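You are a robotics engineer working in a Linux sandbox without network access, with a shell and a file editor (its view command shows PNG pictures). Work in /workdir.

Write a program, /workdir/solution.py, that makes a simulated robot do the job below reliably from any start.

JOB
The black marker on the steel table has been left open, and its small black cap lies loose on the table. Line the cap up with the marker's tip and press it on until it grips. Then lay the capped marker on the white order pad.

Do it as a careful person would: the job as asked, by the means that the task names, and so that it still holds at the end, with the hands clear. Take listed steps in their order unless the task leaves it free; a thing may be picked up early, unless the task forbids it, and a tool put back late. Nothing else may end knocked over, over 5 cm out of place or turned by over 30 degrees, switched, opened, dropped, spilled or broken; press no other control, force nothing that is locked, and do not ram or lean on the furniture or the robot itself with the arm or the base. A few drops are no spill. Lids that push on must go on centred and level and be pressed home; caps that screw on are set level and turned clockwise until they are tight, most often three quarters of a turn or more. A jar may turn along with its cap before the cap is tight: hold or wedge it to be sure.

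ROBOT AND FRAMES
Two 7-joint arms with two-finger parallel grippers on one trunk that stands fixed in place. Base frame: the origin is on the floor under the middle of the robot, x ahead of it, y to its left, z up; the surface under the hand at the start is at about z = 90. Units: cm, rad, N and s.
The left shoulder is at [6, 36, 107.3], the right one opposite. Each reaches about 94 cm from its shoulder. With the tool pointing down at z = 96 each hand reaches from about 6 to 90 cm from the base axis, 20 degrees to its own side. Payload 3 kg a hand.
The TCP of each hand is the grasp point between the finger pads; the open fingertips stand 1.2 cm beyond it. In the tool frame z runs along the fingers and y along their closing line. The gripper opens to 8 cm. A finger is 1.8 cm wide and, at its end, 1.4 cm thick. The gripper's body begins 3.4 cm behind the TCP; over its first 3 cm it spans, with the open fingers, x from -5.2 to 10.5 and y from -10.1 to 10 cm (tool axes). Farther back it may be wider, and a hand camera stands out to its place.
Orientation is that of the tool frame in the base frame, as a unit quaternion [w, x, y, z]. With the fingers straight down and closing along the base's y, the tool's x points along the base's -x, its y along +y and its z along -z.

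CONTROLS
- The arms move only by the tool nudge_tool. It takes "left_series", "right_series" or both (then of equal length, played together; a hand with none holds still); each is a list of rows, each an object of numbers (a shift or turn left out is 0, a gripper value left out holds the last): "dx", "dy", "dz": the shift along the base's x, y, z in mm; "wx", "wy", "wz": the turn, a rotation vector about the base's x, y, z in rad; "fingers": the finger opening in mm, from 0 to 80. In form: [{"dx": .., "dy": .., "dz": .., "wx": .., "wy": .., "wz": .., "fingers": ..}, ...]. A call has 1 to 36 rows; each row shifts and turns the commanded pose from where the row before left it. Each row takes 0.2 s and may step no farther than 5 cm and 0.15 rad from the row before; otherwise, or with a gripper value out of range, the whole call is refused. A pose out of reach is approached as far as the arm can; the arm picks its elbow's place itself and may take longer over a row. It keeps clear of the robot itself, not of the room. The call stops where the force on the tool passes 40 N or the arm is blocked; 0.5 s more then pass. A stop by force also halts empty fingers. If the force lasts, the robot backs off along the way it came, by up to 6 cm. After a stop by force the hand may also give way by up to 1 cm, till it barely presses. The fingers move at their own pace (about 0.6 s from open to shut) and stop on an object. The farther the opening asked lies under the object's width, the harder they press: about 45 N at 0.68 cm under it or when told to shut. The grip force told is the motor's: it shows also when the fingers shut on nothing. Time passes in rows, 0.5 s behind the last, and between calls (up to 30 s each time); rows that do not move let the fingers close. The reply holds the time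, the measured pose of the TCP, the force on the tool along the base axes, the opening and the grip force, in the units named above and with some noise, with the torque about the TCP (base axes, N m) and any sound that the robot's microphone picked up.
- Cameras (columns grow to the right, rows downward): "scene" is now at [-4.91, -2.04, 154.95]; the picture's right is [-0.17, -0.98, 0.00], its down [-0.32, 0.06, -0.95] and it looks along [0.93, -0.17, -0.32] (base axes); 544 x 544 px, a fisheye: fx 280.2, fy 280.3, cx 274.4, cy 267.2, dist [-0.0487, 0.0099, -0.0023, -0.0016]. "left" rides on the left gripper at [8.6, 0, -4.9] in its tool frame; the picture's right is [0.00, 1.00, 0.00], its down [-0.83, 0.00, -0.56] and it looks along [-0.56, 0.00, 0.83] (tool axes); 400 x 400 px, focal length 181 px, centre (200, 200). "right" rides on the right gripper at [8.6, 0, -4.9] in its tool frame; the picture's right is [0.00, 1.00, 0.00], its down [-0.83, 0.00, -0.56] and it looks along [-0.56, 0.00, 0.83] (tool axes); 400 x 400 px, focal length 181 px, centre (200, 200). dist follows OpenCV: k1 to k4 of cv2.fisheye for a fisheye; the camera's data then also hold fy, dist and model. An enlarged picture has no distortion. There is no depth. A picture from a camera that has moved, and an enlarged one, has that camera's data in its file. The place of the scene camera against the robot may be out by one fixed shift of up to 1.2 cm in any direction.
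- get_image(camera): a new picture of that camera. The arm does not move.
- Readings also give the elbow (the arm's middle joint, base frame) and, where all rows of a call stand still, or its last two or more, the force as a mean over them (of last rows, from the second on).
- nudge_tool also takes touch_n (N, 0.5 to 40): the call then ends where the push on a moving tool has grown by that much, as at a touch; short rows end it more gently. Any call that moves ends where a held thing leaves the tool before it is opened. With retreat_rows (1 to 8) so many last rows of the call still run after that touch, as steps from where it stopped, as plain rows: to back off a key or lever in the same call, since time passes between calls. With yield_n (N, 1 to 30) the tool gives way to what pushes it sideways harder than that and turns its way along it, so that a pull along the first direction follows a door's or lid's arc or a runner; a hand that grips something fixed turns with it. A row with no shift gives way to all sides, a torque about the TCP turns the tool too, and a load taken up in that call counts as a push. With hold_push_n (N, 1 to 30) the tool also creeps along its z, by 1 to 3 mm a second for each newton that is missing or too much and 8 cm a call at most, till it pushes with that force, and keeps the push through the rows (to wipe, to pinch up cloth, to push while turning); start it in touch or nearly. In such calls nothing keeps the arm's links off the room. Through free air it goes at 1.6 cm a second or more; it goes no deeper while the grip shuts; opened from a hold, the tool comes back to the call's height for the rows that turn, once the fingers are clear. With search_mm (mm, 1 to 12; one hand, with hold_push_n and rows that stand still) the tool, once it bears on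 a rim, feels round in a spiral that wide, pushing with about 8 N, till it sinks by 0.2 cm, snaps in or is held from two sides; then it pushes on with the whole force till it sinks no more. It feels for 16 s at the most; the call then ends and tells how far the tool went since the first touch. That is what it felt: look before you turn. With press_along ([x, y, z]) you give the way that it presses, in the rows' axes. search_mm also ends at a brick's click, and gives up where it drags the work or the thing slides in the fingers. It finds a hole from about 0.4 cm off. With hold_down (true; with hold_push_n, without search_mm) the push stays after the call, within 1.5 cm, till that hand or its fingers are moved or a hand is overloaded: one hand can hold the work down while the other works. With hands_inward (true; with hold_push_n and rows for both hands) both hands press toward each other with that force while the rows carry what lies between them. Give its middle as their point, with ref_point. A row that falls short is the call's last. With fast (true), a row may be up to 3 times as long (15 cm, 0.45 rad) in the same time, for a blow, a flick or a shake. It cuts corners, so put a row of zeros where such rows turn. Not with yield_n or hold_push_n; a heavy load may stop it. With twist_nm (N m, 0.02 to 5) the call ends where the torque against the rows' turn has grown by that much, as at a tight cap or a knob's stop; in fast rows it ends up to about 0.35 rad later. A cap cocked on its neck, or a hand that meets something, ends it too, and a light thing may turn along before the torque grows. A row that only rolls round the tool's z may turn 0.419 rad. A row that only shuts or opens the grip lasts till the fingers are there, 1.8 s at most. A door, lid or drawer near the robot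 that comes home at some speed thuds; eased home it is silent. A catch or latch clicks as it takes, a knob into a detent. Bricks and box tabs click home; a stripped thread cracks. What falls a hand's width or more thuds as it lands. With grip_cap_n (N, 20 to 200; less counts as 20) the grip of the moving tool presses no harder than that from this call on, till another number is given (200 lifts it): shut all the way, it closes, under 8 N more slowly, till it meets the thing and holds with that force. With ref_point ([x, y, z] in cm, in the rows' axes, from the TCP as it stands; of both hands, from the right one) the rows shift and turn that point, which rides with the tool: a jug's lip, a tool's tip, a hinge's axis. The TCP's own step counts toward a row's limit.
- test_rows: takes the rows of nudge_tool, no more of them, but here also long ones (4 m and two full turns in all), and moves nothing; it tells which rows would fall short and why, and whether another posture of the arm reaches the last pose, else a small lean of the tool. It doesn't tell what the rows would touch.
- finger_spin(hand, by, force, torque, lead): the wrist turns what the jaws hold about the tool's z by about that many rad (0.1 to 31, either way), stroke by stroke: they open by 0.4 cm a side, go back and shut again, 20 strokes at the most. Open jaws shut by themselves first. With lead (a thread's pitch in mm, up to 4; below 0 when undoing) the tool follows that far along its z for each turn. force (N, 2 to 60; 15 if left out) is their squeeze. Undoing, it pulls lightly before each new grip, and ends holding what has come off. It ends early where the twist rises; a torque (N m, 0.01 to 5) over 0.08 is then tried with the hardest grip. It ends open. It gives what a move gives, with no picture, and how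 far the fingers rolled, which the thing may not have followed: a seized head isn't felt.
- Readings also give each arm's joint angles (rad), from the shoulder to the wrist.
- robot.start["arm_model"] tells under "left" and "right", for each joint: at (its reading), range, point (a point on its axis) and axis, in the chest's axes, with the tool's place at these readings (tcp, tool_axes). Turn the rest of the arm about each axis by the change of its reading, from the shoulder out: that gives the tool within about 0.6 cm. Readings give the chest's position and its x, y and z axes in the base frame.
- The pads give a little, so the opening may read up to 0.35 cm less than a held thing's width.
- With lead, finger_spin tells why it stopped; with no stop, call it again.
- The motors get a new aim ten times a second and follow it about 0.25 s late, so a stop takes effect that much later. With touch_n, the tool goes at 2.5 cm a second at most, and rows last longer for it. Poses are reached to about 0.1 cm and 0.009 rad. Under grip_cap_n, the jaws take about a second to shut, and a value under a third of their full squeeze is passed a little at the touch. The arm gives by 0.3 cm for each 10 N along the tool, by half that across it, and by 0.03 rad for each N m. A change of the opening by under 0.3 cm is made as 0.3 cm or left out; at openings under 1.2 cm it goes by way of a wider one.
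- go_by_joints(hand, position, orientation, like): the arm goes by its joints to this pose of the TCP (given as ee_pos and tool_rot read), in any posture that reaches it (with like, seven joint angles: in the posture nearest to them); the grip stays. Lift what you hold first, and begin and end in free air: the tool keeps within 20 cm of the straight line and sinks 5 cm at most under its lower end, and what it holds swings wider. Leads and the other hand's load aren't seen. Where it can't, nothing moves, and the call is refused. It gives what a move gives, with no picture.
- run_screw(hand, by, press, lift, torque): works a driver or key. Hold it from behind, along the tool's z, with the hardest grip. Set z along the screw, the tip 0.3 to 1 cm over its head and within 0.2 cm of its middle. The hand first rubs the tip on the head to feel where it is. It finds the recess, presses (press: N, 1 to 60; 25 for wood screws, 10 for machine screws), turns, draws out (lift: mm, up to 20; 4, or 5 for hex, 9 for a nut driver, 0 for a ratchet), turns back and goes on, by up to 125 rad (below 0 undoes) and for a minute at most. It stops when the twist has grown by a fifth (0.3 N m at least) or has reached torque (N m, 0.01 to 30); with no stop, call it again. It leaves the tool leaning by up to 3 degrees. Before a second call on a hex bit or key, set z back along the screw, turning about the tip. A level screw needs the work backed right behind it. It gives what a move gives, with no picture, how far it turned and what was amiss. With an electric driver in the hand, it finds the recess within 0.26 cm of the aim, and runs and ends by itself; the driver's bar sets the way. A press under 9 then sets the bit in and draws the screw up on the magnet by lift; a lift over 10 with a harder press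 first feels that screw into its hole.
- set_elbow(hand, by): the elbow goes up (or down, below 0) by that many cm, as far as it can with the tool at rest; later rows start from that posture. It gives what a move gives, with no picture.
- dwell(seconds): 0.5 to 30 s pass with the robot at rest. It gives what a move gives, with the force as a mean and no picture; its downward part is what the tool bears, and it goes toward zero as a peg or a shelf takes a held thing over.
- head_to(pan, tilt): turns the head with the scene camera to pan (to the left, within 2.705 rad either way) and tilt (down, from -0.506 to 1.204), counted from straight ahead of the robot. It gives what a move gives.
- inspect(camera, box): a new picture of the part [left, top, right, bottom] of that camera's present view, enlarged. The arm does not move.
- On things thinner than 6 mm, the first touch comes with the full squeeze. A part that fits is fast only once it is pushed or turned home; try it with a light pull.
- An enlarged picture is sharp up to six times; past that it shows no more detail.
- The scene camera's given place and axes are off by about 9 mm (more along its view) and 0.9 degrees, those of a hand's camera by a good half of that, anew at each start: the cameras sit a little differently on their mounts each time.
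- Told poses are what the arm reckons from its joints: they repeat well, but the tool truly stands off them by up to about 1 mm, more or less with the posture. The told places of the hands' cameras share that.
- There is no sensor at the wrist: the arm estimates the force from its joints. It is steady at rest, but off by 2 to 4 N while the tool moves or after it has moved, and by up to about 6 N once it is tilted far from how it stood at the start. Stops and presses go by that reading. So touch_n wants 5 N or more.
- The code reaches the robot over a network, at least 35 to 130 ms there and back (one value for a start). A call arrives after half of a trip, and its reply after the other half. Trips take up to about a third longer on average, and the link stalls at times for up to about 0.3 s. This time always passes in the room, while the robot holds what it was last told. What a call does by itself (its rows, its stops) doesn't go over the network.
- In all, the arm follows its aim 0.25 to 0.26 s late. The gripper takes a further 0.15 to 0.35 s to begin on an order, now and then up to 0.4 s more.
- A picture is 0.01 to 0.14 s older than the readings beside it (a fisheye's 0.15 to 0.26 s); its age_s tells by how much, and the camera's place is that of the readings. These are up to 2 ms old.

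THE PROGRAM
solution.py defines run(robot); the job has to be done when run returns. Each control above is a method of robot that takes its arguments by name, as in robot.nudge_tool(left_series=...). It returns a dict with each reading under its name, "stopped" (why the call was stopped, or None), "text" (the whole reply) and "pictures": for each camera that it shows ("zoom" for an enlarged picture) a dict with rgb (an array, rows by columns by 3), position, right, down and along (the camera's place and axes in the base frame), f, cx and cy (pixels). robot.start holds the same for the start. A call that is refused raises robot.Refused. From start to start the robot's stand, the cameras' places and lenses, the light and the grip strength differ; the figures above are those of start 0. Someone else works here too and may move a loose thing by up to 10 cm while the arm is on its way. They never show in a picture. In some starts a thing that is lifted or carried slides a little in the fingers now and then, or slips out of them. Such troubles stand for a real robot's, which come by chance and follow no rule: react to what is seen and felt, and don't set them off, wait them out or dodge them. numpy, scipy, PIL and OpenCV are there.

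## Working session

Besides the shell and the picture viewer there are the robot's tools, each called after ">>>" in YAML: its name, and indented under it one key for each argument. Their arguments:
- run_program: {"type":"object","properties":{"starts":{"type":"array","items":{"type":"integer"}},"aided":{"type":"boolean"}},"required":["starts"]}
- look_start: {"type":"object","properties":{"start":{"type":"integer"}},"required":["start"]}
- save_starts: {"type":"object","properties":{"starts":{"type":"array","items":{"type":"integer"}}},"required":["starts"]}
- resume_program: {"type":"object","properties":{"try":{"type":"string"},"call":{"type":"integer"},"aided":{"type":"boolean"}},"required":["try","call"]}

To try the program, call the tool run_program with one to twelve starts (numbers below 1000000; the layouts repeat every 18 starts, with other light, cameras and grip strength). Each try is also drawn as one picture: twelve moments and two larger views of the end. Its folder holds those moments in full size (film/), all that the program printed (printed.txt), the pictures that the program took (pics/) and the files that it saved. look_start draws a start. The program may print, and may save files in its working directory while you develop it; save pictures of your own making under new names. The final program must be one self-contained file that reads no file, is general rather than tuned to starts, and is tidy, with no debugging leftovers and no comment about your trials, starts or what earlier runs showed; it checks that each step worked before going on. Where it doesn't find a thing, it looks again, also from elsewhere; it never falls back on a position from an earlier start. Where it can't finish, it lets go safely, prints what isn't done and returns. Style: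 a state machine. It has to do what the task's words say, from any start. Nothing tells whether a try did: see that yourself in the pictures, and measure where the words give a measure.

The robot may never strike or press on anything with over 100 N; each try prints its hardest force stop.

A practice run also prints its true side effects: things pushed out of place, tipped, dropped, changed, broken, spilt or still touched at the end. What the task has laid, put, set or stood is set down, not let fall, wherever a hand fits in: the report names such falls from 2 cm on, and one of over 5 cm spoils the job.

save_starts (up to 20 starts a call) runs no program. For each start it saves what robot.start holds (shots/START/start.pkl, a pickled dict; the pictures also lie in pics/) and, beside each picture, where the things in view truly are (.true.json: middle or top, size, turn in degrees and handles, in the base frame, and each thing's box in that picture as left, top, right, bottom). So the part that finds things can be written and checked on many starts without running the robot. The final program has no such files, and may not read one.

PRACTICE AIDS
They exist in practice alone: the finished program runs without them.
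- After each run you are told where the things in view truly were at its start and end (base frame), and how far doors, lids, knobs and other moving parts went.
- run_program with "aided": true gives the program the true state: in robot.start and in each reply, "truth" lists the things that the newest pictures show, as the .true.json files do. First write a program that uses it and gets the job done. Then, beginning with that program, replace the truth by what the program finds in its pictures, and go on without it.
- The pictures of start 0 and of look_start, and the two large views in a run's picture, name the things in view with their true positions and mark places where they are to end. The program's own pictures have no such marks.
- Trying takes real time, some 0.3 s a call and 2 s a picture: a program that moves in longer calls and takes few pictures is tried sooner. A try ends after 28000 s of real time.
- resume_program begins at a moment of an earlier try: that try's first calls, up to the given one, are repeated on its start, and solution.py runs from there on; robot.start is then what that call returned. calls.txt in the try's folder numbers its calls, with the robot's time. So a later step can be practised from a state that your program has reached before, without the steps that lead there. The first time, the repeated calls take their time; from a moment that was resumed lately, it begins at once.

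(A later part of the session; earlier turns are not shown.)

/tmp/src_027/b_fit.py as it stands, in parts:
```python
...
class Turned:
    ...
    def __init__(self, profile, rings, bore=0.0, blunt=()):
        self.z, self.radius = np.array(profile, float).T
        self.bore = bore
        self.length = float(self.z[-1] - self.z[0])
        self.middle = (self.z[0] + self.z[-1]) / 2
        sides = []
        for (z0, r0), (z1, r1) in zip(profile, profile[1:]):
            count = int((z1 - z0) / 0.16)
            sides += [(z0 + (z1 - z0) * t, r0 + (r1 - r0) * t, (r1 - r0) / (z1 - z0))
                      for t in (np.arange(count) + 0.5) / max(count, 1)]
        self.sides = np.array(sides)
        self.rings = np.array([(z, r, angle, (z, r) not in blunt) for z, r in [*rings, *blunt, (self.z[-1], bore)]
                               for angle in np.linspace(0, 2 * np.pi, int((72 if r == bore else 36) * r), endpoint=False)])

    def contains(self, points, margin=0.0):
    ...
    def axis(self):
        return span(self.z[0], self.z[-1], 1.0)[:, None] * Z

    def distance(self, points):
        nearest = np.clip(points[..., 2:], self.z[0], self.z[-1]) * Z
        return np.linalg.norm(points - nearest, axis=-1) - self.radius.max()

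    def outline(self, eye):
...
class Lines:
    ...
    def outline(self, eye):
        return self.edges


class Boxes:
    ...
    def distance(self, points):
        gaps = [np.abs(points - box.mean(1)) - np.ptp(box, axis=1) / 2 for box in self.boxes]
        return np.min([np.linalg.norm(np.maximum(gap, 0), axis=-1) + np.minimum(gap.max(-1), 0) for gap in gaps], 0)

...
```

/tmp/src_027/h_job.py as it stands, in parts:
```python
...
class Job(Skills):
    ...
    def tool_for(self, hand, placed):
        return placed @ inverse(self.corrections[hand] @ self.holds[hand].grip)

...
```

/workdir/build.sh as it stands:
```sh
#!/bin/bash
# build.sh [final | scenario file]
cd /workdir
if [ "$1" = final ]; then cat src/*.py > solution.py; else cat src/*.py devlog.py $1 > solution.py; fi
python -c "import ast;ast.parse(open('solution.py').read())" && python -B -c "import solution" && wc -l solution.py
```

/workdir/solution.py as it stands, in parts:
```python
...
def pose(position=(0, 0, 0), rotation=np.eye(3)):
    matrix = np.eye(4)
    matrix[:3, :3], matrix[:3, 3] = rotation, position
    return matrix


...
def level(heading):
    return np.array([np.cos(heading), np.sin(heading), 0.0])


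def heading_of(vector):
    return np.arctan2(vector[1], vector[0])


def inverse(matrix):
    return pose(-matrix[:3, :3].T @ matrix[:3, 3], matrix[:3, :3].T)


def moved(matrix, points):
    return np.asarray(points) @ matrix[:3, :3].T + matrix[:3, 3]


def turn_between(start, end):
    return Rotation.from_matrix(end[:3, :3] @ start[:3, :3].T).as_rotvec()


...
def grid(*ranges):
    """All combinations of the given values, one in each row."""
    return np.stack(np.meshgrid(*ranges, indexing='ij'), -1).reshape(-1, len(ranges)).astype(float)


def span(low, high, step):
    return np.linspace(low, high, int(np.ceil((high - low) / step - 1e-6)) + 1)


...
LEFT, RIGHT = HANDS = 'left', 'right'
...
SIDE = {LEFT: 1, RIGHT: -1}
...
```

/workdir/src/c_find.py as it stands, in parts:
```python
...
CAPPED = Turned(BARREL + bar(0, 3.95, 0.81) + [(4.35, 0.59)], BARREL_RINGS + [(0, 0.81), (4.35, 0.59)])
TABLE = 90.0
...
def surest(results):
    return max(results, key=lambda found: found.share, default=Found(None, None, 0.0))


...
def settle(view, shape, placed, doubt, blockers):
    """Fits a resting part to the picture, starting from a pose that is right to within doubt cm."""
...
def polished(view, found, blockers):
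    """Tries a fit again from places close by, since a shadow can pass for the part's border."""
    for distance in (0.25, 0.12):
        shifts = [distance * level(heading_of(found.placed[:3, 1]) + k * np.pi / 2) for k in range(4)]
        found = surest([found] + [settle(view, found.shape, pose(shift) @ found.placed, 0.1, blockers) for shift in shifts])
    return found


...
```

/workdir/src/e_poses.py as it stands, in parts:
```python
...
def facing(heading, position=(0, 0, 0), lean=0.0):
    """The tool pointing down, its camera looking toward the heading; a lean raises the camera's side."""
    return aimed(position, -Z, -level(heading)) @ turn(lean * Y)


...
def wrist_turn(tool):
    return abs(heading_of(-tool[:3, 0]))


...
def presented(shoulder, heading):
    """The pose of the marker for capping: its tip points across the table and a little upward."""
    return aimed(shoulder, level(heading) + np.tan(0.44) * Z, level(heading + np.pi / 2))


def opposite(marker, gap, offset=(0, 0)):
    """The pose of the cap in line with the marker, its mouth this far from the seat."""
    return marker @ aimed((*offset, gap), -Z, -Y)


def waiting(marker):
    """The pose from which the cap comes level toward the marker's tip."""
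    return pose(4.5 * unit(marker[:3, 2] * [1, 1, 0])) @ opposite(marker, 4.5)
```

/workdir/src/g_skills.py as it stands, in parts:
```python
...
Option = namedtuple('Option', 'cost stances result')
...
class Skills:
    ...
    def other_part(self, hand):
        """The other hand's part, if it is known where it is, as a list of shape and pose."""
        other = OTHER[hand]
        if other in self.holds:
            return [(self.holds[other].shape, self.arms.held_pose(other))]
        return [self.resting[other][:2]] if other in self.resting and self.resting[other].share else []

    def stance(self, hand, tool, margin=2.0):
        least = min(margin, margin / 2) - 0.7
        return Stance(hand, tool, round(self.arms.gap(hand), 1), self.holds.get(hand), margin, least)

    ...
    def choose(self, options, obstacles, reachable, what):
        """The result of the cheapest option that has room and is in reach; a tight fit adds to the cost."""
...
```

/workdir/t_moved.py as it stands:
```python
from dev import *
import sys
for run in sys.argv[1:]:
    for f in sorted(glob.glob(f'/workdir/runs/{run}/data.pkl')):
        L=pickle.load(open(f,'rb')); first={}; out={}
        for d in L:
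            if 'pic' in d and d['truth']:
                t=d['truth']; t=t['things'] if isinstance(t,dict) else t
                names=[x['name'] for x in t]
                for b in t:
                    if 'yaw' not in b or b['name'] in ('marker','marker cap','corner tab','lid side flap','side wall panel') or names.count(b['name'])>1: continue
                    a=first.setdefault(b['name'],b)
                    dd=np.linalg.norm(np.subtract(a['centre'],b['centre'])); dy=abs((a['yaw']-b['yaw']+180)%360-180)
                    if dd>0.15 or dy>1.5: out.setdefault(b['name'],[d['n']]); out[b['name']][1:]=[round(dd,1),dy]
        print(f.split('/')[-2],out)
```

```bash
cd /workdir && cat src/h_job.py; cat devlog.py; cat lg.sh
```

```text
# ---------------------------------------------------------------------------------------------
# The job
# ---------------------------------------------------------------------------------------------
class State(Enum):
    PREPARE = auto()
    SURVEY = auto()
    TAKE_CAP = auto()
    TAKE_MARKER = auto()
    LINE_UP = auto()
    PRESS = auto()
    RELEASE = auto()
    LAY_DOWN = auto()
    CHECK = auto()
    RECOVER = auto()
    START_OVER = auto()
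    GIVE_UP = auto()
    END = auto()


SURVEY_STANDS = [(63, -1), (55, -10), (57, 8)]
MOST_VISITS = 12
POKES = [(radius * np.cos(angle), radius * np.sin(angle)) for radius, count in ((0, 1), (0.08, 6), (0.16, 10))
         for angle in np.arange(count) * 2 * np.pi / count]


class Job(Skills):
    """The state machine. Each state has a method of its name, which returns the next state."""

    def __init__(self, robot):
        super().__init__(robot)
        self.visits, self.setbacks = Counter(), Counter()
        self.calibrated = set()
        self.corrections = {}
        self.joining = None

    def run(self):
        state = State.PREPARE
        while state is not State.END:
            self.visits[state] += 1
            if self.visits[state] > MOST_VISITS:
                state = State.GIVE_UP
            try:
                state = getattr(self, state.name.lower())()
            except Exception as trouble:  # Whatever went wrong, the hands must not be left as they are.
                print(f'{state.name}: {trouble}')
                self.setbacks[state] += 1
                state = State.RECOVER if self.setbacks[state] % 3 else State.START_OVER

    def is_capped(self):
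        marker = self.holds.get(RIGHT) or self.resting.get(RIGHT)
        return marker is not None and marker.shape is CAPPED

    def next_step(self):
        if self.room is None:
            return State.PREPARE
        if not self.is_capped() and LEFT not in self.holds:
            return State.TAKE_CAP
        if RIGHT not in self.holds:
            return State.TAKE_MARKER
        return State.LAY_DOWN if self.is_capped() else State.LINE_UP

    def prepare(self):
        """Raises the open hands over the table, at another place each time, and calibrates their cameras."""
        x, y = SURVEY_STANDS[(self.visits[State.PREPARE] - 1) % len(SURVEY_STANDS)]
        height = TABLE + 35
        self.arms.go({hand: pose((height - self.arms.tool(hand)[2, 3]) * Z) @ self.arms.tool(hand) for hand in HANDS})
        self.arms.go({hand: facing(0, (x, y + 15 * SIDE[hand], height)) for hand in HANDS}, still=2)
        self.arms.lower_head()
        for hand in HANDS:
            self.arms.set_fingers(hand, 8)
            if hand not in self.calibrated:
                self.arms.calibrate(hand)
                self.calibrated.add(hand)
        return State.SURVEY

    def survey(self):
        """Finds the marker, the cap and the pad, and maps what stands round them."""
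        def best_seen(find, what):
            best = surest([])
            for hand in (RIGHT, LEFT):
                if best.share <= CERTAIN[best.shape]:
                    best = surest([best, find(hand, self.arms.tool(hand)[:3, 3] * [1, 1, 0] + [8, 0, TABLE])])
            if best.share <= (LIKELY if best.shape else PAD_SEEN):
                raise Trouble(f'the {what} is not to be seen')
            return best

        pad = best_seen(lambda hand, point: find_pad(self.arms.look(hand, point, 45), Plan(point, 40, 0.4),
                                                     self.arms.blockers()), 'order pad')
        parts = {RIGHT: best_seen(lambda hand, point: self.search(hand, self.shapes[RIGHT], point, 24, []), 'marker')}
        if parts[RIGHT].shape is MARKER:
            parts[LEFT] = best_seen(lambda hand, point: self.search(hand, [CAP], point, 24, [parts[RIGHT][:2]]), 'cap')

        stands_at, views = {hand: self.arms.tool(hand) for hand in HANDS}, {hand: [] for hand in HANDS}
        for shift in (0 * X, 4 * X, -4 * X, 4 * Y, -4 * Y):
            self.arms.go({hand: pose(shift) @ stands_at[hand] for hand in HANDS}, still=2)
            for hand in HANDS:
                views[hand].append(self.arms.view(hand, (200, 160), 150))
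        self.room = Room(np.vstack([stereo_points(views[hand]) for hand in HANDS]), pad.placed, parts.values())
        self.resting = parts
        if LEFT in parts and not stands(parts[LEFT].placed):
            self.locate(LEFT)
        return self.next_step()

    def take(self, hand):
        if not self.pick_up(hand):
            self.set_aside(hand)
        return self.next_step()

    def take_cap(self):
        return self.take(LEFT)

    def take_marker(self):
        return self.take(RIGHT)

    def true_tool(self, hand):
        """The told pose of the tool, corrected by what the cameras have shown."""
        return self.arms.tool(hand) @ self.corrections[hand]

    def sighted_pose(self, hand):
        return self.true_tool(hand) @ self.holds[hand].grip

    def tool_for(self, hand, placed):
        return placed @ inverse(self.corrections[hand] @ self.holds[hand].grip)

    def measure(self, play):
        """Measures the cap and the marker, as they face each other, with all three cameras."""
        marker = self.sighted_pose(RIGHT)
        views = [self.arms.look(LEFT, moved(marker, 2.8 * Z), 4.7), self.arms.look(RIGHT, moved(marker, 2.3 * Z), 3.5),
                 self.arms.look_from_head(moved(marker, 1.3 * Z))]
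        for hand, view in zip(HANDS, views):
            view.camera = self.true_tool(hand) @ self.arms.mounts[hand]
        seen = measure_holds(views, [self.true_tool(hand) for hand in HANDS], [self.holds[hand] for hand in HANDS],
                             self.arms.blockers(), play)
        if np.median(seen.shares, axis=0).min() < POSSIBLE:
            raise Trouble('the parts do not show clearly in the hands')
        for hand, hold, placed in zip(HANDS, seen.holds, seen.places):
            self.holds[hand] = hold
            self.corrections[hand] = inverse(self.arms.tool(hand)) @ placed @ inverse(hold.grip)

    def steer_cap(self, gap, offset=(0, 0)):
        """Brings the cap exactly in line with the marker, its mouth this far from the seat."""
        for _ in range(3):
            wanted = opposite(self.sighted_pose(RIGHT), gap, offset)
            miss = inverse(wanted) @ self.sighted_pose(LEFT)
            if np.hypot(*miss[:2, 3]) < 0.045 and near(miss, pose(), 0.1, 0.015):
                return
            self.arms.go({LEFT: self.tool_for(LEFT, wanted)}, step=0.4, still=3, touch_n=10)

    def push_cap(self, distance):
        """Moves the cap toward the seat; returns the force along the marker that the right hand then feels."""
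        self.arms.move({LEFT: pose(-distance * self.joining) @ self.arms.tool(LEFT)}, step=0.3, still=3)
        return -self.arms.force(RIGHT) @ self.joining

    def gap_to_seat(self):
        return (self.sighted_pose(LEFT) - self.sighted_pose(RIGHT))[:3, 3] @ self.joining

    def line_up(self):
        """Holds the two parts facing each other low over the table and corrects for how they sit in the hands."""
        self.corrections = {hand: pose() for hand in HANDS}
        options = []
        for inward, y, height, heading in grid([5, 6.5, 8, 10], span(-22, 4, 2), [7.5, 9, 11, 13, 16, 20, 25], [1.4, 1.57]):
            site = presented((self.room.front + inward, y, TABLE + height), heading)
            places = [(LEFT, opposite(site, 0)), (LEFT, waiting(site)), (RIGHT, site)]
            free_below = self.room.distance(moved(site, CAPPED.axis()) * [1, 1, 0] + TABLE * Z).min()
            cost = 0.5 * height + 0.3 * (10 - inward) + 0.1 * abs(y + 10) + 5 * (1.57 - heading) + 0.4 * max(0, 3 - free_below)
            options.append(Option(cost, [self.stance(hand, self.tool_for(hand, placed)) for hand, placed in places], site))
        site = self.choose(options, [], lambda option: all(map(self.can_take, option.stances[1:])), 'join the parts')
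        self.make_way(LEFT, moved(site, -6 * Z))
        self.travel(RIGHT, self.tool_for(RIGHT, site))
        self.travel(LEFT, self.tool_for(LEFT, waiting(site)))
        self.joining = site[:3, 2]
        wanted = {LEFT: opposite(site, 4.5), RIGHT: site}
        self.arms.go({LEFT: self.tool_for(LEFT, wanted[LEFT])}, step=1.0, still=2)
        for _ in range(4):
            self.measure(1.5)
            was_close = all(near(self.sighted_pose(hand), wanted[hand], 0.6, 0.07) for hand in HANDS)
            self.arms.go({hand: self.tool_for(hand, wanted[hand]) for hand in HANDS}, step=0.5, still=2)
            if was_close:
                return State.PRESS
        raise Trouble('the parts do not stay in line')

    def press(self):
        """Slides the cap over the tip, feeling for the neck, and presses until it snaps home."""
        self.steer_cap(NECK_LENGTH + 0.35)
        self.measure(0.4)
        for offset in POKES:
            self.steer_cap(NECK_LENGTH + 0.3, offset)
            unloaded = self.push_cap(0)
            if self.push_cap(0.95) - unloaded < 3 and self.gap_to_seat() < NECK_LENGTH - 0.45:
                break
            self.push_cap(-0.95)
        else:
            raise Trouble('the cap does not go over the neck')

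        self.shapes[RIGHT] = [CAPPED, MARKER]
        self.arms.heard = ''
        for distance in (2.4, 0.4, 0.4, 0.4, 0.4):
            push = self.push_cap(distance) - unloaded
            if push > (15 if 'snap' in self.arms.heard else 26):
                break
        if 'snap' not in self.arms.heard:
            raise Trouble('the cap did not snap on')
        for _ in range(4):
            if push > 3:
                push = self.push_cap(-(push - 1.5) / 15) - unloaded
        return State.RELEASE

    def release(self):
        """Leaves the cap on the marker and draws the left hand off it."""
        self.resting[LEFT] = Found(CAP, self.arms.held_pose(LEFT), 0.0)
        del self.holds[LEFT]
        self.holds[RIGHT] = self.holds[RIGHT]._replace(shape=CAPPED)
        self.arms.set_fingers(LEFT, 4.5)
        self.part_hands()
        if 'pop' in self.arms.heard:
            self.holds[RIGHT] = self.holds[RIGHT]._replace(shape=MARKER)
            raise Trouble('the cap has come off again')
        return State.LAY_DOWN

    def part_hands(self):
        if self.joining is not None:
            away, self.joining = 7 * self.joining, None
            self.arms.move({LEFT: pose(away) @ self.arms.tool(LEFT)}, step=1.0)

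    def lay_down(self):
        """Sees where the pad lies now, and lays the capped marker well inside it."""
        self.locate_pad(LEFT)
        self.park(LEFT)
        pad, hold, options = self.room.pad, self.holds[RIGHT], []
        lengthwise = np.arctan(np.tan(heading_of(pad[:3, 0])))
        for along, across, heading in grid(span(-2, 1, 0.5), span(-3, 3, 1), span(-2, 2, 0.125)):
            point = pad[:3, 3] + along * level(lengthwise) + across * level(lengthwise + np.pi / 2)
            tool = putting(hold, heading, np.array([*point[:2], TABLE + PAD_HEIGHT]))
            margin = self.room.within_pad(moved(tool @ hold.grip, CAPPED.axis())).min()
            if margin > 1.0:
                cost = abs(along + 0.8) + 0.7 * abs(across) + 2 * abs(heading) + 3 * max(0, 2 - margin)
                options.append(Option(cost, self.put_stances(RIGHT, tool), tool))
        self.put_down(RIGHT, self.choose(options, self.obstacles(RIGHT), self.in_reach, 'lay the marker on the pad'))
        return State.CHECK

    def check(self):
        """Makes sure from above that the marker lies on the pad with its cap on, and takes the hands away."""
        self.arms.set_fingers(RIGHT, 8)
        marker = self.locate(RIGHT)
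        if marker.shape is not CAPPED:
            raise Trouble('the marker has no cap on')
        self.locate_pad(RIGHT)
        if self.room.within_pad(moved(marker.placed, CAPPED.axis())).min() < 0.3:
            raise Trouble('the marker does not lie wholly on the pad')
        self.park(RIGHT)
        print('The capped marker lies on the order pad.')
        return State.END

    def free_hands(self):
        """Notes what has been lost, parts the hands and lifts them off the table."""
        for hand in HANDS:
            if hand in self.holds and not self.arms.grips_something(hand):
                self.resting[hand] = Found(self.holds[hand].shape, self.arms.held_pose(hand), 0.0)
                del self.holds[hand]
        self.part_hands()
        for hand in HANDS:
            if hand not in self.holds and self.arms.gap(hand) < 2.5:
                self.arms.set_fingers(hand, 2.8)
            if self.arms.tool(hand)[2, 3] < TABLE + 5:
                self.arms.move({hand: pose(5.5 * Z) @ self.arms.tool(hand)}, step=1.0)

    def recover(self):
        self.free_hands()
        return self.next_step()

    def clear_away(self):
        """Puts down whatever is held and parks both hands."""
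        self.free_hands()
        if self.room is not None:
            for hand in sorted(HANDS, key=lambda hand: hand in self.holds):
                if hand in self.holds:
                    self.make_way(OTHER[hand], self.arms.tool(hand)[:3, 3])
                    self.set_aside(hand)
                self.park(hand)

    def start_over(self):
        self.clear_away()
        return State.PREPARE

    def give_up(self):
        """Clears away; a part for which no place is found is lowered where it is until it is borne."""
        with suppress(Exception):
            self.clear_away()
        for hand in list(self.holds):
            with suppress(Trouble):
                tool = self.arms.tool(hand)
                self.arms.move({hand: pose((TABLE - tool[2, 3]) * Z) @ tool}, step=0.5, touch_n=8)
            with suppress(Trouble):
                self.let_go(hand)
        print('Not done:', 'laying the marker on the order pad.' if self.is_capped()
              else 'putting the cap on the marker and laying it on the order pad.')
        return State.END


def run(robot):
    Job(robot).run()


# ===== development only =====
import pickle as _pk, time as _time, traceback as _tb
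np.set_printoptions(precision=2, suppress=True, linewidth=220)
_LOG = []
def _fmt(f):
    if f.placed is None: return 'none'
    if f.shape is None: return f'pad {f.placed[:3,3]} {np.degrees(heading_of(f.placed[:3,0])):.0f} sh {f.share:.2f}'
    n = {MARKER: 'MARKER', CAP: 'CAP', CAPPED: 'CAPPED'}[f.shape]
    return f'{n} {middle_of(f)} {"stand" if stands(f.placed) else round(np.degrees(heading_of(f.placed[:3,2])))} sh {f.share:.2f}'
def _pf(t): return f'{t[:3,3]} r{np.degrees(turn_between(facing(0), t)).round()}'
def _wrap(owner, name, show):
    g = globals()
    old = g[name] if owner is None else getattr(owner, name)
    def new(*a, **k):
        t0 = _time.process_time(); r = old(*a, **k)
        s = show(r, *a, **k)
        if s is not None: print(f'  [{_JOB[0].arms.reading["t"]:.0f} #{_N[0]}] {name} {s} ({_time.process_time()-t0:.1f}s)')
        return r
    if owner is None: g[name] = new
    else: setattr(owner, name, new)
_JOB, _N = [None], [0]
def _truth(r):
    t = r.get('truth')
    if not t: return ''
    if isinstance(t, dict): t = t['things']
    return ' TRUE ' + ' '.join(f"{x['name'][-3:]}{x['centre']}{x['yaw']}/{x['tilt']}" for x in t if x['name'] in ('marker', 'marker cap'))
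def _call(r, self, control, **k):
    _N[0] += 1
    if control in ('inspect', 'get_image'):
        h = k['camera']
        _LOG.append(dict(n=_N[0], cam=h, pic=list(r['pictures'].values())[0], truth=r.get('truth'), mount=self.mounts.get(h),
                         tools=[self.tool(x) for x in HANDS], gaps=[self.gap(x) for x in HANDS]))
    if control == 'test_rows': return None if 'every row' in r['text'] else 'REACH ' + list(k)[0] + r['text'][:150]
    if r.get('stopped') or r.get('heard'): return f"{list(k)[:1]} stopped={r.get('stopped')} heard={r.get('heard')}"
_wrap(Arms, 'call', _call)
_wrap(None, 'camera_error', lambda r, *a: f'{r[0]:.2f}')
_wrap(None, 'find_pad', lambda r, *a: _fmt(r))
_wrap(None, 'find_parts', lambda r, *a: ' | '.join(_fmt(f) for f in r[:3]))
_wrap(Skills, 'look_closely', lambda r, s, h: _fmt(r) + _truth(s.arms.reading))
_wrap(Skills, 'hover', lambda r, s, h: f'{h} cost {r.cost:.1f} {_pf(r.tool)} open {r.opening} usable {r.usable} clear {s.clearance(Stance(h, r.tool, r.opening, None, 0, 0), s.obstacles(h)):.1f}')
_wrap(Skills, 'travel', lambda r, s, h, g: f'{h} {_pf(g)}')
_wrap(Skills, 'pick_up', lambda r, s, h: f'{h} gap {s.arms.gap(h)} F {s.arms.reading[h+"_grip_force"]} grip {s.holds[h].grip[:3,3]} {s.holds[h].grip[:3,2]}')
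_wrap(Skills, 'let_go', lambda r, s, h: f'{h} {_fmt(s.resting[h])}')
def _mh(r, views, tools, holds, blockers, play):
    C, K = r.places; rel = inverse(K) @ C
    _LOG.append(dict(n=_N[0], measure=[h.grip for h in holds], play=play, out=[h.grip for h in r.holds], places=r.places, tools=tools))
    return f'sh {r.shares.ravel()} mouth {rel[:3,3]} ang {np.degrees(rel[:2,2]).round(1)} cap {r.holds[0].grip[:3,3]} {r.holds[0].grip[:3,2]} mk {r.holds[1].grip[:3,3]} {r.holds[1].grip[:3,2]}'
_wrap(None, 'measure_holds', _mh)
_wrap(Job, 'push_cap', lambda r, s, d: f'{d:.2f} F {r:.1f} rel {(inverse(s.sighted_pose(RIGHT)) @ s.sighted_pose(LEFT))[:3,3]}')
_oldroom = Room.__init__
def _room(self, points, pad, parts):
    _oldroom(self, points, pad, parts); print('  room front', round(self.front, 1), len(points))
    _LOG.append(dict(room=points.astype('float32'), pad=pad, parts=[p.placed for p in parts]))
Room.__init__ = _room
for _s in State:
    if _s is not State.END: _wrap(Job, _s.name.lower(), lambda r, s: f'==> {r.name}')
def run(robot):
    job = _JOB[0] = Job(robot)
    try:
        if 'scenario' in globals(): scenario(job)
        else: job.run()
    except Exception: print('EXC', _tb.format_exc()[-1200:])
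    _pk.dump(_LOG, open('data.pkl', 'wb'))
    print('\n' * 2500)
_wrap(None, 'end_shade', lambda r, v, c: f'{r:.2f} {_fmt(c)}')
_wrap(Skills, 'oriented', lambda r, s, h, p: _fmt(r) + _truth(s.arms.reading))
def _go(r, s, goals, **k):
    j = _JOB[0]
    if k.get('step') == 0.4:
        rel = inverse(j.sighted_pose(RIGHT)) @ j.sighted_pose(LEFT)
        return f'steer rel {rel[:3,3]} ang {np.degrees(rel[:2,2]).round(1)} FL {s.force(LEFT)} FR {s.force(RIGHT)}'
#
def _choose(r, s, options, obstacles, reachable, what):
    if not what.startswith('move'): return None
    hand = what.split()[2]
    c = min(s.clearance(s.stance(hand, t), obstacles) for a, b in zip(r, r[1:]) for t in between(a, b, 1))
    ends = [s.clearance(s.stance(hand, t), obstacles) for t in (r[0], r[-1])]
    if len(r) > 2 or c < 1: return f'route {hand} {[t[:3,3].round().tolist() for t in r]} clear {c:.1f} ends {np.array(ends)}'
_wrap(Skills, 'choose', _choose)
_oldinit = Job.__init__
for _s in State:
    if _s is not State.END:
        def _guard(name):
            old = getattr(Job, name)
            def new(self):
                try: return old(self)
                except Trouble: raise
                except Exception: print('EXC', _tb.format_exc()[-900:]); raise
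            setattr(Job, name, new)
        _guard(_s.name.lower())

def _mv(r, s, goals, **k):
    for h, g in goals.items():
        if not near(s.tool(h), g, 0.6, 0.05) and not s.reading['stopped'] and k.get('step') != 0.25:
            return f'MISS {h} {(s.tool(h) - g)[:3,3]} {np.linalg.norm(turn_between(g, s.tool(h))):.2f} q {s.reading[h + "_joint angles"]} {s.reading["text"][:150]!r}'
_wrap(Arms, 'move', _mv)
#!/bin/bash
# lg.sh run [pattern] : short log
for d in /workdir/runs/$1; do echo "== $(basename $d)"; grep -v '^$' $d/printed.txt | grep -E "${2:-.}" | grep -vE "${3:-REACH}" | sed -e 's/ ([0-9.]*s)$//' -e 's/  */ /g' -e 's/: the force on the tool.*heard/ touch heard/' | cut -c1-${W:-190}; done
```

```bash
cd /workdir && W=150 ./lg.sh '030_start131' '^[A-Z]|pick_up|oriented CAP |EXC|let_go|MISS|==>' 'REACH'; W=150 ./lg.sh '030_start137' '^[A-Z]|pick_up|oriented CAP |EXC|let_go|MISS|==>' 'REACH'; python t_moved.py '030*'; cat sc_slot.py
```

```text
== 030_start131
 [5 #8] prepare ==> SURVEY
 [22 #28] survey ==> TAKE_CAP
 [47 #45] pick_up left gap 1.75 F 42.4 grip [0.03 0. 3.32] [0.01 0. 1. ]
 [47 #45] take_cap ==> TAKE_MARKER
TAKE_MARKER: the part has slipped out of the left hand
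 [52 #52] recover ==> TAKE_CAP
 [54 #66] oriented CAP [59. 3.56 92.48] stand sh 0.78 TRUE ker[69.3, -9.5, 90.7]-78.0/90 cap[58.9, 3.9, 92.8]-46.0/0
 [82 #78] pick_up left gap 1.75 F 41.9 grip [-0.02 0. 3.36] [-0. 0. 1.]
 [82 #78] take_cap ==> TAKE_MARKER
 [101 #105] pick_up right gap 1.35 F 41.8 grip [-5.28 0. 0.42] [-1. 0. 0.]
 [101 #105] take_marker ==> LINE_UP
DROPPED from [ 62.15 7.8 101.06] [([62.6, 5.1, 91.5], 90)]
LINE_UP: the part has slipped out of the left hand
 [117 #133] recover ==> TAKE_CAP
 [145 #167] oriented CAP [62.65 5.43 91.15] 94 sh 0.79 TRUE ker[66.8, -20.2, 97.0]-98.0/92
 [166 #192] pick_up left gap 1.82 F 42.4 grip [2.38 0. 0.59] [ 1. 0. -0.01]
 [179 #204] let_go left CAP [58.72 10.99 91.42] 88 sh 1.00
 [179 #204] take_cap ==> TAKE_CAP
 [192 #223] pick_up left gap 1.6 F 42.1 grip [1.43 0. 2. ] [0.82 0. 0.58]
 [192 #223] take_cap ==> LINE_UP
LINE_UP: the part has slipped out of the left hand
 [198 #236] recover ==> TAKE_CAP
 [215 #256] oriented CAP [59.4 12. 91.57] 110 sh 0.97 TRUE ker[66.8, -20.2, 97.0]-97.0/92 cap[59.5, 11.9, 91.6]21.0/90
 [233 #273] pick_up left gap 1.58 F 41.8 grip [1.52 0. 2.11] [0.8 0. 0.59]
 [233 #273] take_cap ==> LINE_UP
LINE_UP: the part has slipped out of the left hand
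 [256 #310] let_go right MARKER [ 62.16 -11.51 91.32] 57 sh 1.00
 [260 #312] start_over ==> PREPARE
 [269 #318] prepare ==> SURVEY
 [321 #368] oriented CAP [59.93 14.22 91.58] -157 sh 0.95 TRUE ker[62.1, -11.8, 90.7]-33.0/90 cap[60.0, 14.2, 91.6]114.0/90
 [321 #368] survey ==> TAKE_CAP
 [335 #380] pick_up left gap 1.58 F 41.8 grip [2.41 0. 0.56] [ 1. 0. -0.01]
 [350 #392] let_go left CAP [58.04 11. 91.57] 88 sh 1.00
 [350 #392] take_cap ==> TAKE_CAP
 [362 #406] pick_up left gap 1.58 F 42.0 grip [1.42 0. 2.11] [0.82 0. 0.57]
 [362 #406] take_cap ==> TAKE_MARKER
 [383 #430] pick_up right gap 1.35 F 41.8 grip [-4.49 0. 0.38] [-1. 0. 0.01]
 [383 #430] take_marker ==> LINE_UP
 [401 #451] line_up ==> PRESS
 [418 #461] move MISS left [0.08 0.66 0.22] 0.01 q [1.93, 1.292, -1.447, 2.086, 2.859, 0.644, -0.442] 't: 417.5\nleft_ee_pos: [62.75, -2.32, 101.64]\n
 [425 #466] press ==> RELEASE
 [429 #468] release ==> LAY_DOWN
 [454 #491] let_go right CAPPED [63.91 10.74 92.17] -14 sh 1.00
 [454 #491] lay_down ==> CHECK
The capped marker lies on the order pad.
 [469 #506] check ==> END
== 030_start137
 [5 #8] prepare ==> SURVEY
 [24 #28] survey ==> TAKE_CAP
 [49 #42] pick_up left gap 1.74 F 23.1 grip [0.04 0. 3.25] [0.01 0. 1. ]
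 [49 #42] take_cap ==> TAKE_MARKER
 [69 #62] pick_up right gap 1.38 F 23.2 grip [-5.28 0. 0.7 ] [-1. 0. 0.01]
 [69 #62] take_marker ==> LINE_UP
DROPPED from [ 62.08 7.67 100.32] [([62.8, 4.8, 91.5], 90)]
LINE_UP: the part has slipped out of the left hand
 [84 #82] recover ==> TAKE_CAP
 [107 #111] oriented CAP [62.7 5.13 91.18] -74 sh 0.76 TRUE ker[66.7, -20.3, 97.3]-90.0/90
 [124 #128] pick_up left gap 1.87 F 22.9 grip [1.66 0. 2.77] [0.65 0. 0.76]
 [124 #128] take_cap ==> LINE_UP
 [158 #158] line_up ==> PRESS
PRESS: the left hand did not get there (stopped in row 7 (left hand): the force on the tool changed by as much as was asked; the commanded pose now li
 [162 #160] recover ==> LINE_UP
 [180 #181] line_up ==> PRESS
PRESS: the left hand did not get there (stopped in row 7 (left hand): the force on the tool changed by as much as was asked; the commanded pose now li
 [184 #183] recover ==> LINE_UP
 [202 #204] line_up ==> PRESS
PRESS: the left hand did not get there (stopped in row 7 (left hand): the force on the tool changed by as much as was asked; the commanded pose now li
 [226 #217] let_go left CAP [60. 8.49 91.28] -78 sh 1.00
 [244 #237] let_go right MARKER [64. -8.97 90.91] 57 sh 1.00
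 [247 #239] start_over ==> PREPARE
 [257 #245] prepare ==> SURVEY
 [315 #297] oriented CAP [60.22 8.25 91.57] 104 sh 0.75 TRUE ker[64.0, -8.9, 90.7]-33.0/90 cap[60.2, 8.4, 91.5]13.0/90
 [315 #297] survey ==> TAKE_CAP
 [337 #315] pick_up left gap 1.91 F 23.1 grip [1.12 0. 2.27] [0.72 0. 0.7 ]
 [337 #315] take_cap ==> TAKE_MARKER
 [359 #336] pick_up right gap 1.38 F 23.1 grip [-4.55 0. 0.48] [-1. 0. 0.01]
 [359 #336] take_marker ==> LINE_UP
 [375 #353] line_up ==> PRESS
 [392 #363] move MISS left [0.12 0.59 0.24] 0.01 q [1.276, 0.37, -0.714, 2.03, 2.786, 0.503, -1.391] 't: 391.8\nleft_ee_pos: [63.0, -2.06, 101.69]\nle
 [398 #367] press ==> RELEASE
 [402 #369] release ==> LAY_DOWN
 [427 #390] let_go right CAPPED [64.34 11.23 91.81] -8 sh 1.00
 [427 #390] lay_down ==> CHECK
The capped marker lies on the order pad.
 [446 #406] check ==> END
030_start130 {'fried-chicken box': [21, np.float64(24.8), 23.0]}
030_start131 {}
030_start135 {'order pad': [202, np.float64(0.2), 0.0]}
030_start136 {'fried-chicken box': [21, np.float64(24.9), 23.0]}
030_start137 {'order pad': [329, np.float64(0.2), 1.0], 'fried-chicken box': [329, np.float64(24.9), 23.0]}
030_start138 {'fried-chicken box': [21, np.float64(24.9), 23.0], 'stiff spare blank': [79, np.float64(0.2), 1.0]}


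def scenario(job):
    """Dev: after the survey, push the marker to an awkward place."""
    arms = job.arms
    job.visits[State.PREPARE] = 1; job.prepare(); job.survey()
    def true():
        arms.look(RIGHT, middle_of(job.resting[RIGHT]), 20)
        t = arms.reading['truth']; t = t['things'] if isinstance(t, dict) else t
        m = next(x for x in t if x['name'] == 'marker'); return np.array(m['centre']), m['yaw']
    job.park(LEFT)
    seed = int(abs(arms.robot.start['left_ee_pos'][0]) * 100)
    side, ahead = [(-3.0, 4), (-4.2, 2.5), (-3.5, 6.5), (3.0, 6.5), (3.5, 5), (-4.5, 0), (0, 7.5), (-2.5, 5.5)][seed % 8]
    arms.set_fingers(RIGHT, 0)
    h = np.radians(12); a, n = level(h), level(h + np.pi / 2)
    def push(p, q):
        p, q = p * [1, 1, 0] + 91.5 * Z, q * [1, 1, 0] + 91.5 * Z
        job.travel(RIGHT, facing(h, p + 6 * Z)); arms.move({RIGHT: facing(h, p)}, step=1.0)
        arms.move({RIGHT: facing(h, q)}, step=0.25); arms.move({RIGHT: facing(h, q + 6 * Z)}, step=1.0)
    c, _ = true()
    job.travel(RIGHT, facing(h, c + [-5, 0, 9])); c, _ = true()
    if side:
        s = np.sign(side); push(c - 0.7 * a - s * 3.0 * n, c - 0.7 * a + (side - s * 2.15) * n); c, yaw = true(); print('PUSHED', c, yaw)
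        h = np.radians((yaw + 180) % 180 - 90); a = level(h)
    if ahead:
        push(c - 8.5 * a, c + (ahead - 7.55) * a)
    print('PUSHED', side, ahead, true())
    arms.set_fingers(RIGHT, 8); job.park(RIGHT)
    old = job.prepare
    def once():
        job.prepare = old
        return State.TAKE_CAP
    job.prepare = once
    job.run()
```

```bash
cd /workdir && W=210 ./lg.sh '030_start131' '.' 'REACH|find_parts' | awk '/\[179 #204\] let_go/{f=1} f{print} /start_over/{if(f) exit}' | head -60; ls runs/030_start131; sed -n 1,400p runs/030_start131/calls.txt | awk 'NR>=215 && NR<=238' | cut -c1-220
```

```text
 [179 #204] let_go left CAP [58.72 10.99 91.42] 88 sh 1.00
 [179 #204] take_cap ==> TAKE_CAP
 [183 #209] travel left [58.8 13.27 97.95] r[ 28. 27. -89.]
 [183 #209] hover left cost 2.4 [58.71 10.77 92.45] r[ 28. 27. -89.] open 4.0 usable True clear 1.4
 [183 #210] look_closely CAP [58.35 10.94 91.6 ] 88 sh 0.81 TRUE ker[66.8, -20.2, 97.0]-97.0/92 cap[58.5, 11.0, 91.6]-2.0/90
 [184 #214] travel left [58.43 13.22 97.95] r[ 28. 27. -89.]
 [184 #214] hover left cost 2.4 [58.34 10.72 92.45] r[ 28. 27. -89.] open 4.0 usable True clear 1.4
 [184 #215] look_closely CAP [58.36 10.94 91.59] 88 sh 0.79 TRUE ker[66.8, -20.2, 97.0]-97.0/92 cap[58.5, 11.0, 91.6]-2.0/90
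 [186 #219] travel left [58.44 13.22 97.95] r[ 27. 27. -89.]
 [186 #219] hover left cost 2.4 [58.36 10.72 92.45] r[ 27. 27. -89.] open 4.0 usable True clear 1.4
 [189 #221] look_closely CAP [58.45 10.95 91.64] 89 sh 0.82 TRUE ker[66.8, -20.2, 97.0]-97.0/92 cap[58.5, 11.0, 91.6]-2.0/90
 [192 #223] pick_up left gap 1.6 F 42.1 grip [1.43 0. 2. ] [0.82 0. 0.58]
 [192 #223] take_cap ==> LINE_UP
 [192 #233] choose route left [[58.0, 11.0, 96.0], [58.0, 11.0, 104.0], [62.0, 14.0, 104.0], [62.0, 14.0, 98.0]] clear 2.0 ends [1.99 2.93]
 [196 #235] call ['left_series'] stopped=stopped in row 6 (left hand): the held thing left the tool; the commanded pose is now the measured one heard=thud
LINE_UP: the part has slipped out of the left hand
 [198 #236] recover ==> TAKE_CAP
 [201 #239] travel left [ 55.57 11.58 114. ] r[0. 0. 0.]
 [206 #247] travel left [ 59.97 12.89 100.02] r[ 0. 0. -57.]
 [206 #248] end_shade 0.27 CAP [59.42 11.74 91.58] 110 sh 0.89
 [206 #252] choose route left [[60.0, 13.0, 100.0], [57.0, 13.0, 100.0], [59.0, 11.0, 100.0], [62.0, 11.0, 100.0]] clear 3.4 ends [3.73 3.4 ]
 [215 #255] travel left [ 61.88 11.29 100.02] r[ 0. 0. 100.]
 [215 #256] end_shade 0.88 CAP [59.4 12. 91.57] 110 sh 0.97
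 [215 #256] oriented CAP [59.4 12. 91.57] 110 sh 0.97 TRUE ker[66.8, -20.2, 97.0]-97.0/92 cap[59.5, 11.9, 91.6]21.0/90
 [216 #261] choose route left [[62.0, 11.0, 100.0], [59.0, 11.0, 100.0], [56.0, 14.0, 100.0], [59.0, 14.0, 98.0]] clear 2.2 ends [3.5 3.04]
 [225 #264] travel left [58.61 14.13 97.95] r[ 21. 30. -68.]
 [225 #264] hover left cost 2.0 [59.47 11.79 92.45] r[ 21. 30. -68.] open 4.0 usable True clear 1.4
 [225 #265] look_closely CAP [59.39 11.76 91.65] 111 sh 0.78 TRUE ker[66.8, -20.2, 97.0]-97.0/92 cap[59.5, 11.9, 91.6]21.0/90
 [227 #269] travel left [58.58 13.89 97.95] r[ 21. 30. -67.]
 [227 #269] hover left cost 2.0 [59.47 11.55 92.45] r[ 21. 30. -67.] open 4.0 usable True clear 1.4
 [230 #271] look_closely CAP [59.48 11.77 91.64] 112 sh 0.81 TRUE ker[66.8, -20.2, 97.0]-97.0/92 cap[59.5, 11.9, 91.6]21.0/90
 [233 #273] pick_up left gap 1.58 F 41.8 grip [1.52 0. 2.11] [0.8 0. 0.59]
 [233 #273] take_cap ==> LINE_UP
 [233 #287] choose route left [[59.0, 11.0, 96.0], [56.0, 11.0, 98.0], [59.0, 14.0, 98.0], [62.0, 14.0, 98.0]] clear 1.7 ends [1.7 2.93]
 [239 #289] call ['left_series'] stopped=stopped in row 16 (left hand): the held thing left the tool; the commanded pose is now the measured one heard=None
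LINE_UP: the part has slipped out of the left hand
 [244 #292] travel left [ 46. 33. 120.] r[0. 0. 0.]
 [249 #306] travel right [ 61.16 -13.08 95.4 ] r[ 0. -0. 57.]
 [253 #308] call ['right_series'] stopped=stopped in row 5 (right hand) touch heard=None
 [256 #310] let_go right MARKER [ 62.16 -11.51 91.32] 57 sh 1.00
 [260 #312] travel right [ 46. -33. 120.] r[0. 0. 0.]
 [260 #312] start_over ==> PREPARE
calls.txt
data.pkl
film
film.png
pics
printed.txt
solution.py
215 184.1 s inspect
216 184.5 s test_rows
217 184.6 s test_rows
218 184.6 s test_rows
219 185.6 s nudge_tool
220 188.8 s nudge_tool
221 188.8 s inspect
222 190.8 s nudge_tool
223 192.4 s nudge_tool
224 192.5 s test_rows
225 192.6 s test_rows
226 192.6 s test_rows
227 192.7 s test_rows
228 192.7 s test_rows
229 192.8 s test_rows
230 192.8 s test_rows
231 192.9 s test_rows
232 193.1 s test_rows
233 193.1 s test_rows
234 194.6 s nudge_tool
235 196.2 s nudge_tool
236 197.8 s nudge_tool
237 197.8 s test_rows
238 197.9 s test_rows
```

```bash
cd /workdir && cp -r src /tmp/src_030 && awk 'length>120 {print FILENAME":"FNR": "length": "$0}' src/*.py; ./build.sh final; python - <<'E'
import ast,re,collections
s=open('solution.py').read(); t=ast.parse(s)
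names=collections.Counter(re.findall(r'[A-Za-z_]\w*', s))
defs=set()
for n in ast.walk(t):
    if isinstance(n,(ast.FunctionDef,ast.ClassDef)): defs.add(n.name)
    if isinstance(n,ast.Name) and isinstance(n.ctx,ast.Store): defs.add(n.id)
    if isinstance(n,ast.Attribute) and isinstance(n.ctx,ast.Store): defs.add(n.attr)
    if isinstance(n,ast.alias): defs.add(n.asname or n.name)
    if isinstance(n,ast.arg): defs.add(n.arg)
print([d for d in defs if names[d]<2])
# unused locals / args
for f in ast.walk(t):
    if isinstance(f,ast.FunctionDef):
        st={n.id for n in ast.walk(f) if isinstance(n,ast.Name) and isinstance(n.ctx,ast.Store)}|{a.arg for a in f.args.args}
        ld={n.id for n in ast.walk(f) if isinstance(n,ast.Name) and isinstance(n.ctx,ast.Load)}
        u=st-ld-{'_','self'}
        if u: print(f.name,u)
E
```

```text
src/b_fit.py:173: 123:                                for angle in np.linspace(0, 2 * np.pi, int((72 if r == bore else 36) * r), endpoint=False)])
src/c_find.py:117: 131:     stretch = np.where(at_end, -1 - (z > shape.middle), 2 * ((z - shape.z[0]) // 2.25) + (np.cross(outline.points, eye)[:, 2] > 0))
src/c_find.py:131: 124:     return (0.8 * on_edge.mean() + 0.2 * np.mean(worst or [0])) * np.clip([lighter_round, grey, even, in_view], 0, 1).prod()
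src/c_find.py:174: 124:         found = surest([found] + [settle(view, found.shape, pose(shift) @ found.placed, 0.1, blockers) for shift in shifts])
src/e_poses.py:4: 122: FINGER = [[(-0.9, 0.9), (0, 1.4), (-1.3, 1.1)], [(-1, 1), (0.6, 2.05), (-2.1, -1.1)], [(-1, 1), (0.6, 2.7), (-3.4, -1.9)]]
src/g_skills.py:116: 122:             goals.append((0.4 * (11 - inward) + 0.2 * (aside - 25) + 0.5 * height + abs(heading), facing(heading, place)))
src/g_skills.py:297: 123:                 apart = min([14] + [shape.distance(moved(inverse(at), axis)).min() for shape, at in self.other_part(hand)])
src/h_job.py:161: 124:         for inward, y, height, heading in grid([5, 6.5, 8, 10], span(-22, 4, 2), [7.5, 9, 11, 13, 16, 20, 25], [1.4, 1.57]):
src/h_job.py:165: 127:             cost = 0.5 * height + 0.3 * (10 - inward) + 0.1 * abs(y + 10) + 5 * (1.57 - heading) + 0.4 * max(0, 3 - free_below)
src/h_job.py:166: 123:             options.append(Option(cost, [self.stance(hand, self.tool_for(hand, placed)) for hand, placed in places], site))
1673 solution.py
['release', 'start_over', 'recover', 'line_up', 'take_cap', 'give_up', 'check', 'survey', 'prepare', 'lay_down', 'press', 'take_marker']
find_pad {'score'}
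stereo_points {'cost'}
contains {'margin'}
outline {'eye'}
```

```bash
cd /workdir && python - <<'E'
def sub(path, old, new):
    s=open(path).read(); assert s.count(old)==1,(path,old); open(path,'w').write(s.replace(old,new))
sub('src/b_fit.py','''        self.rings = np.array([(z, r, angle, (z, r) not in blunt) for z, r in [*rings, *blunt, (self.z[-1], bore)]
                               for angle in np.linspace(0, 2 * np.pi, int((72 if r == bore else 36) * r), endpoint=False)])
''','''        ring_points = []
        for z, r in [*rings, *blunt, (self.z[-1], bore)]:
            angles = np.linspace(0, 2 * np.pi, int((72 if r == bore else 36) * r), endpoint=False)
            ring_points += [(z, r, angle, (z, r) not in blunt) for angle in angles]
        self.rings = np.array(ring_points)
''')
sub('src/c_find.py','''    stretch = np.where(at_end, -1 - (z > shape.middle), 2 * ((z - shape.z[0]) // 2.25) + (np.cross(outline.points, eye)[:, 2] > 0))
''','''    side = np.cross(outline.points, eye)[:, 2] > 0
    stretch = np.where(at_end, -1 - (z > shape.middle), 2 * ((z - shape.z[0]) // 2.25) + side)
''')
sub('src/c_find.py','''    return (0.8 * on_edge.mean() + 0.2 * np.mean(worst or [0])) * np.clip([lighter_round, grey, even, in_view], 0, 1).prod()
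''','''    edged = 0.8 * on_edge.mean() + 0.2 * np.mean(worst or [0])
    return edged * np.clip([lighter_round, grey, even, in_view], 0, 1).prod()
''')
sub('src/c_find.py','''        shifts = [distance * level(heading_of(found.placed[:3, 1]) + k * np.pi / 2) for k in range(4)]
        found = surest([found] + [settle(view, found.shape, pose(shift) @ found.placed, 0.1, blockers) for shift in shifts])
''','''        headings = heading_of(found.placed[:3, 1]) + np.arange(4) * np.pi / 2
        starts = [pose(distance * level(heading)) @ found.placed for heading in headings]
        found = surest([found] + [settle(view, found.shape, start, 0.1, blockers) for start in starts])
''')
sub('src/e_poses.py','''FINGER = [[(-0.9, 0.9), (0, 1.4), (-1.3, 1.1)], [(-1, 1), (0.6, 2.05), (-2.1, -1.1)], [(-1, 1), (0.6, 2.7), (-3.4, -1.9)]]
''','''FINGER = [[(-0.9, 0.9), (0, 1.4), (-1.3, 1.1)], [(-1, 1), (0.6, 2.05), (-2.1, -1.1)],
          [(-1, 1), (0.6, 2.7), (-3.4, -1.9)]]
''')
sub('src/g_skills.py','''            goals.append((0.4 * (11 - inward) + 0.2 * (aside - 25) + 0.5 * height + abs(heading), facing(heading, place)))
''','''            cost = 0.4 * (11 - inward) + 0.2 * (aside - 25) + 0.5 * height + abs(heading)
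            goals.append((cost, facing(heading, place)))
''')
sub('src/g_skills.py','''                apart = min([14] + [shape.distance(moved(inverse(at), axis)).min() for shape, at in self.other_part(hand)])
                cost = (0.15 * np.linalg.norm((tool - now)[:3, 3]) + np.linalg.norm(turn_between(now, tool))
                        + 1.5 * wrist_turn(again) + 14 - apart + 0.3 * max(0, 8 - from_edge)
                        + 0.6 * max(0, -SIDE[hand] * y - 6))
''','''                gaps = [shape.distance(moved(inverse(at), axis)).min() for shape, at in self.other_part(hand)]
                cost = (0.15 * np.linalg.norm((tool - now)[:3, 3]) + np.linalg.norm(turn_between(now, tool))
                        + 1.5 * wrist_turn(again) + 14 - min([14] + gaps) + 0.3 * max(0, 8 - from_edge)
                        + 0.6 * max(0, -SIDE[hand] * y - 6))
''')
sub('src/h_job.py','''        options = []
        for inward, y, height, heading in grid([5, 6.5, 8, 10], span(-22, 4, 2), [7.5, 9, 11, 13, 16, 20, 25], [1.4, 1.57]):
            site = presented((self.room.front + inward, y, TABLE + height), heading)
            places = [(LEFT, opposite(site, 0)), (LEFT, waiting(site)), (RIGHT, site)]
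            free_below = self.room.distance(moved(site, CAPPED.axis()) * [1, 1, 0] + TABLE * Z).min()
            cost = 0.5 * height + 0.3 * (10 - inward) + 0.1 * abs(y + 10) + 5 * (1.57 - heading) + 0.4 * max(0, 3 - free_below)
            options.append(Option(cost, [self.stance(hand, self.tool_for(hand, placed)) for hand, placed in places], site))
        site = self.choose(options, [], lambda option: all(map(self.can_take, option.stances[1:])), 'join the parts')
        self.make_way''','''        site = self.joining_site()
        self.make_way''')
sub('src/h_job.py','''    def line_up(self):
''','''    def joining_site(self):
        """The pose in which the marker is to be capped: low over a free part of the table."""
        options, heights = [], [7.5, 9, 11, 13, 16, 20, 25]
        for inward, y, height, heading in grid([5, 6.5, 8, 10], span(-22, 4, 2), heights, [1.4, 1.57]):
            site = presented((self.room.front + inward, y, TABLE + height), heading)
            places = [(LEFT, opposite(site, 0)), (LEFT, waiting(site)), (RIGHT, site)]
            stances = [self.stance(hand, self.tool_for(hand, placed)) for hand, placed in places]
            free_below = self.room.distance(moved(site, CAPPED.axis()) * [1, 1, 0] + TABLE * Z).min()
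            cost = (0.5 * height + 0.3 * (10 - inward) + 0.1 * abs(y + 10) + 5 * (1.57 - heading)
                    + 0.4 * max(0, 3 - free_below))
            options.append(Option(cost, stances, site))
        return self.choose(options, [], lambda option: all(map(self.can_take, option.stances[1:])), 'join the parts')

    def line_up(self):
''')
sub('src/h_job.py','"""Holds the two parts facing each other low over the table and corrects for how they sit in the hands."""','"""Holds the two parts facing each other and corrects for how they sit in the hands."""')
E
awk 'length>120 {print FILENAME":"FNR": "length}' src/*.py; ./build.sh; grep -n '#' solution.py | grep -v -- '-----' | head -30
```

```text
1785 solution.py
23:# Poses
89:# Pictures, and the fitting of outlines to them
240:# Shapes
338:# The marker's origin is the shoulder on which the cap seats; the cap's origin is the middle of its mouth.
369:# Finding things
647:# Measuring how the parts sit in the hands
733:# What stands about on the table
778:        lowest = TABLE + np.where(self.within_pad(points) > -0.5, 5, 2)  # The pad's ruled lines mislead the stereo.
812:# The hand, and the poses in which it takes, joins and puts down the parts
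887:    if shape is CAP:  # So short a thing may be taken askew: the closing fingers turn it.
937:# The robot
1076:# Skills: choosing poses, getting there, finding and handling the parts
1275:        # One view tells the distance of so short a thing badly, but the ground that it lies on is known.
1300:            # The map is fuller than the things are, and the hand comes down by touch: a tight fit may be tried.
1382:# The job
1424:            except Exception as trouble:  # Whatever went wrong, the hands must not be left as they are.
1690:# ===== development only =====
1706:        if s is not None: print(f'  [{_JOB[0].arms.reading["t"]:.0f} #{_N[0]}] {name} {s} ({_time.process_time()-t0:.1f}s)')
1761:#
```

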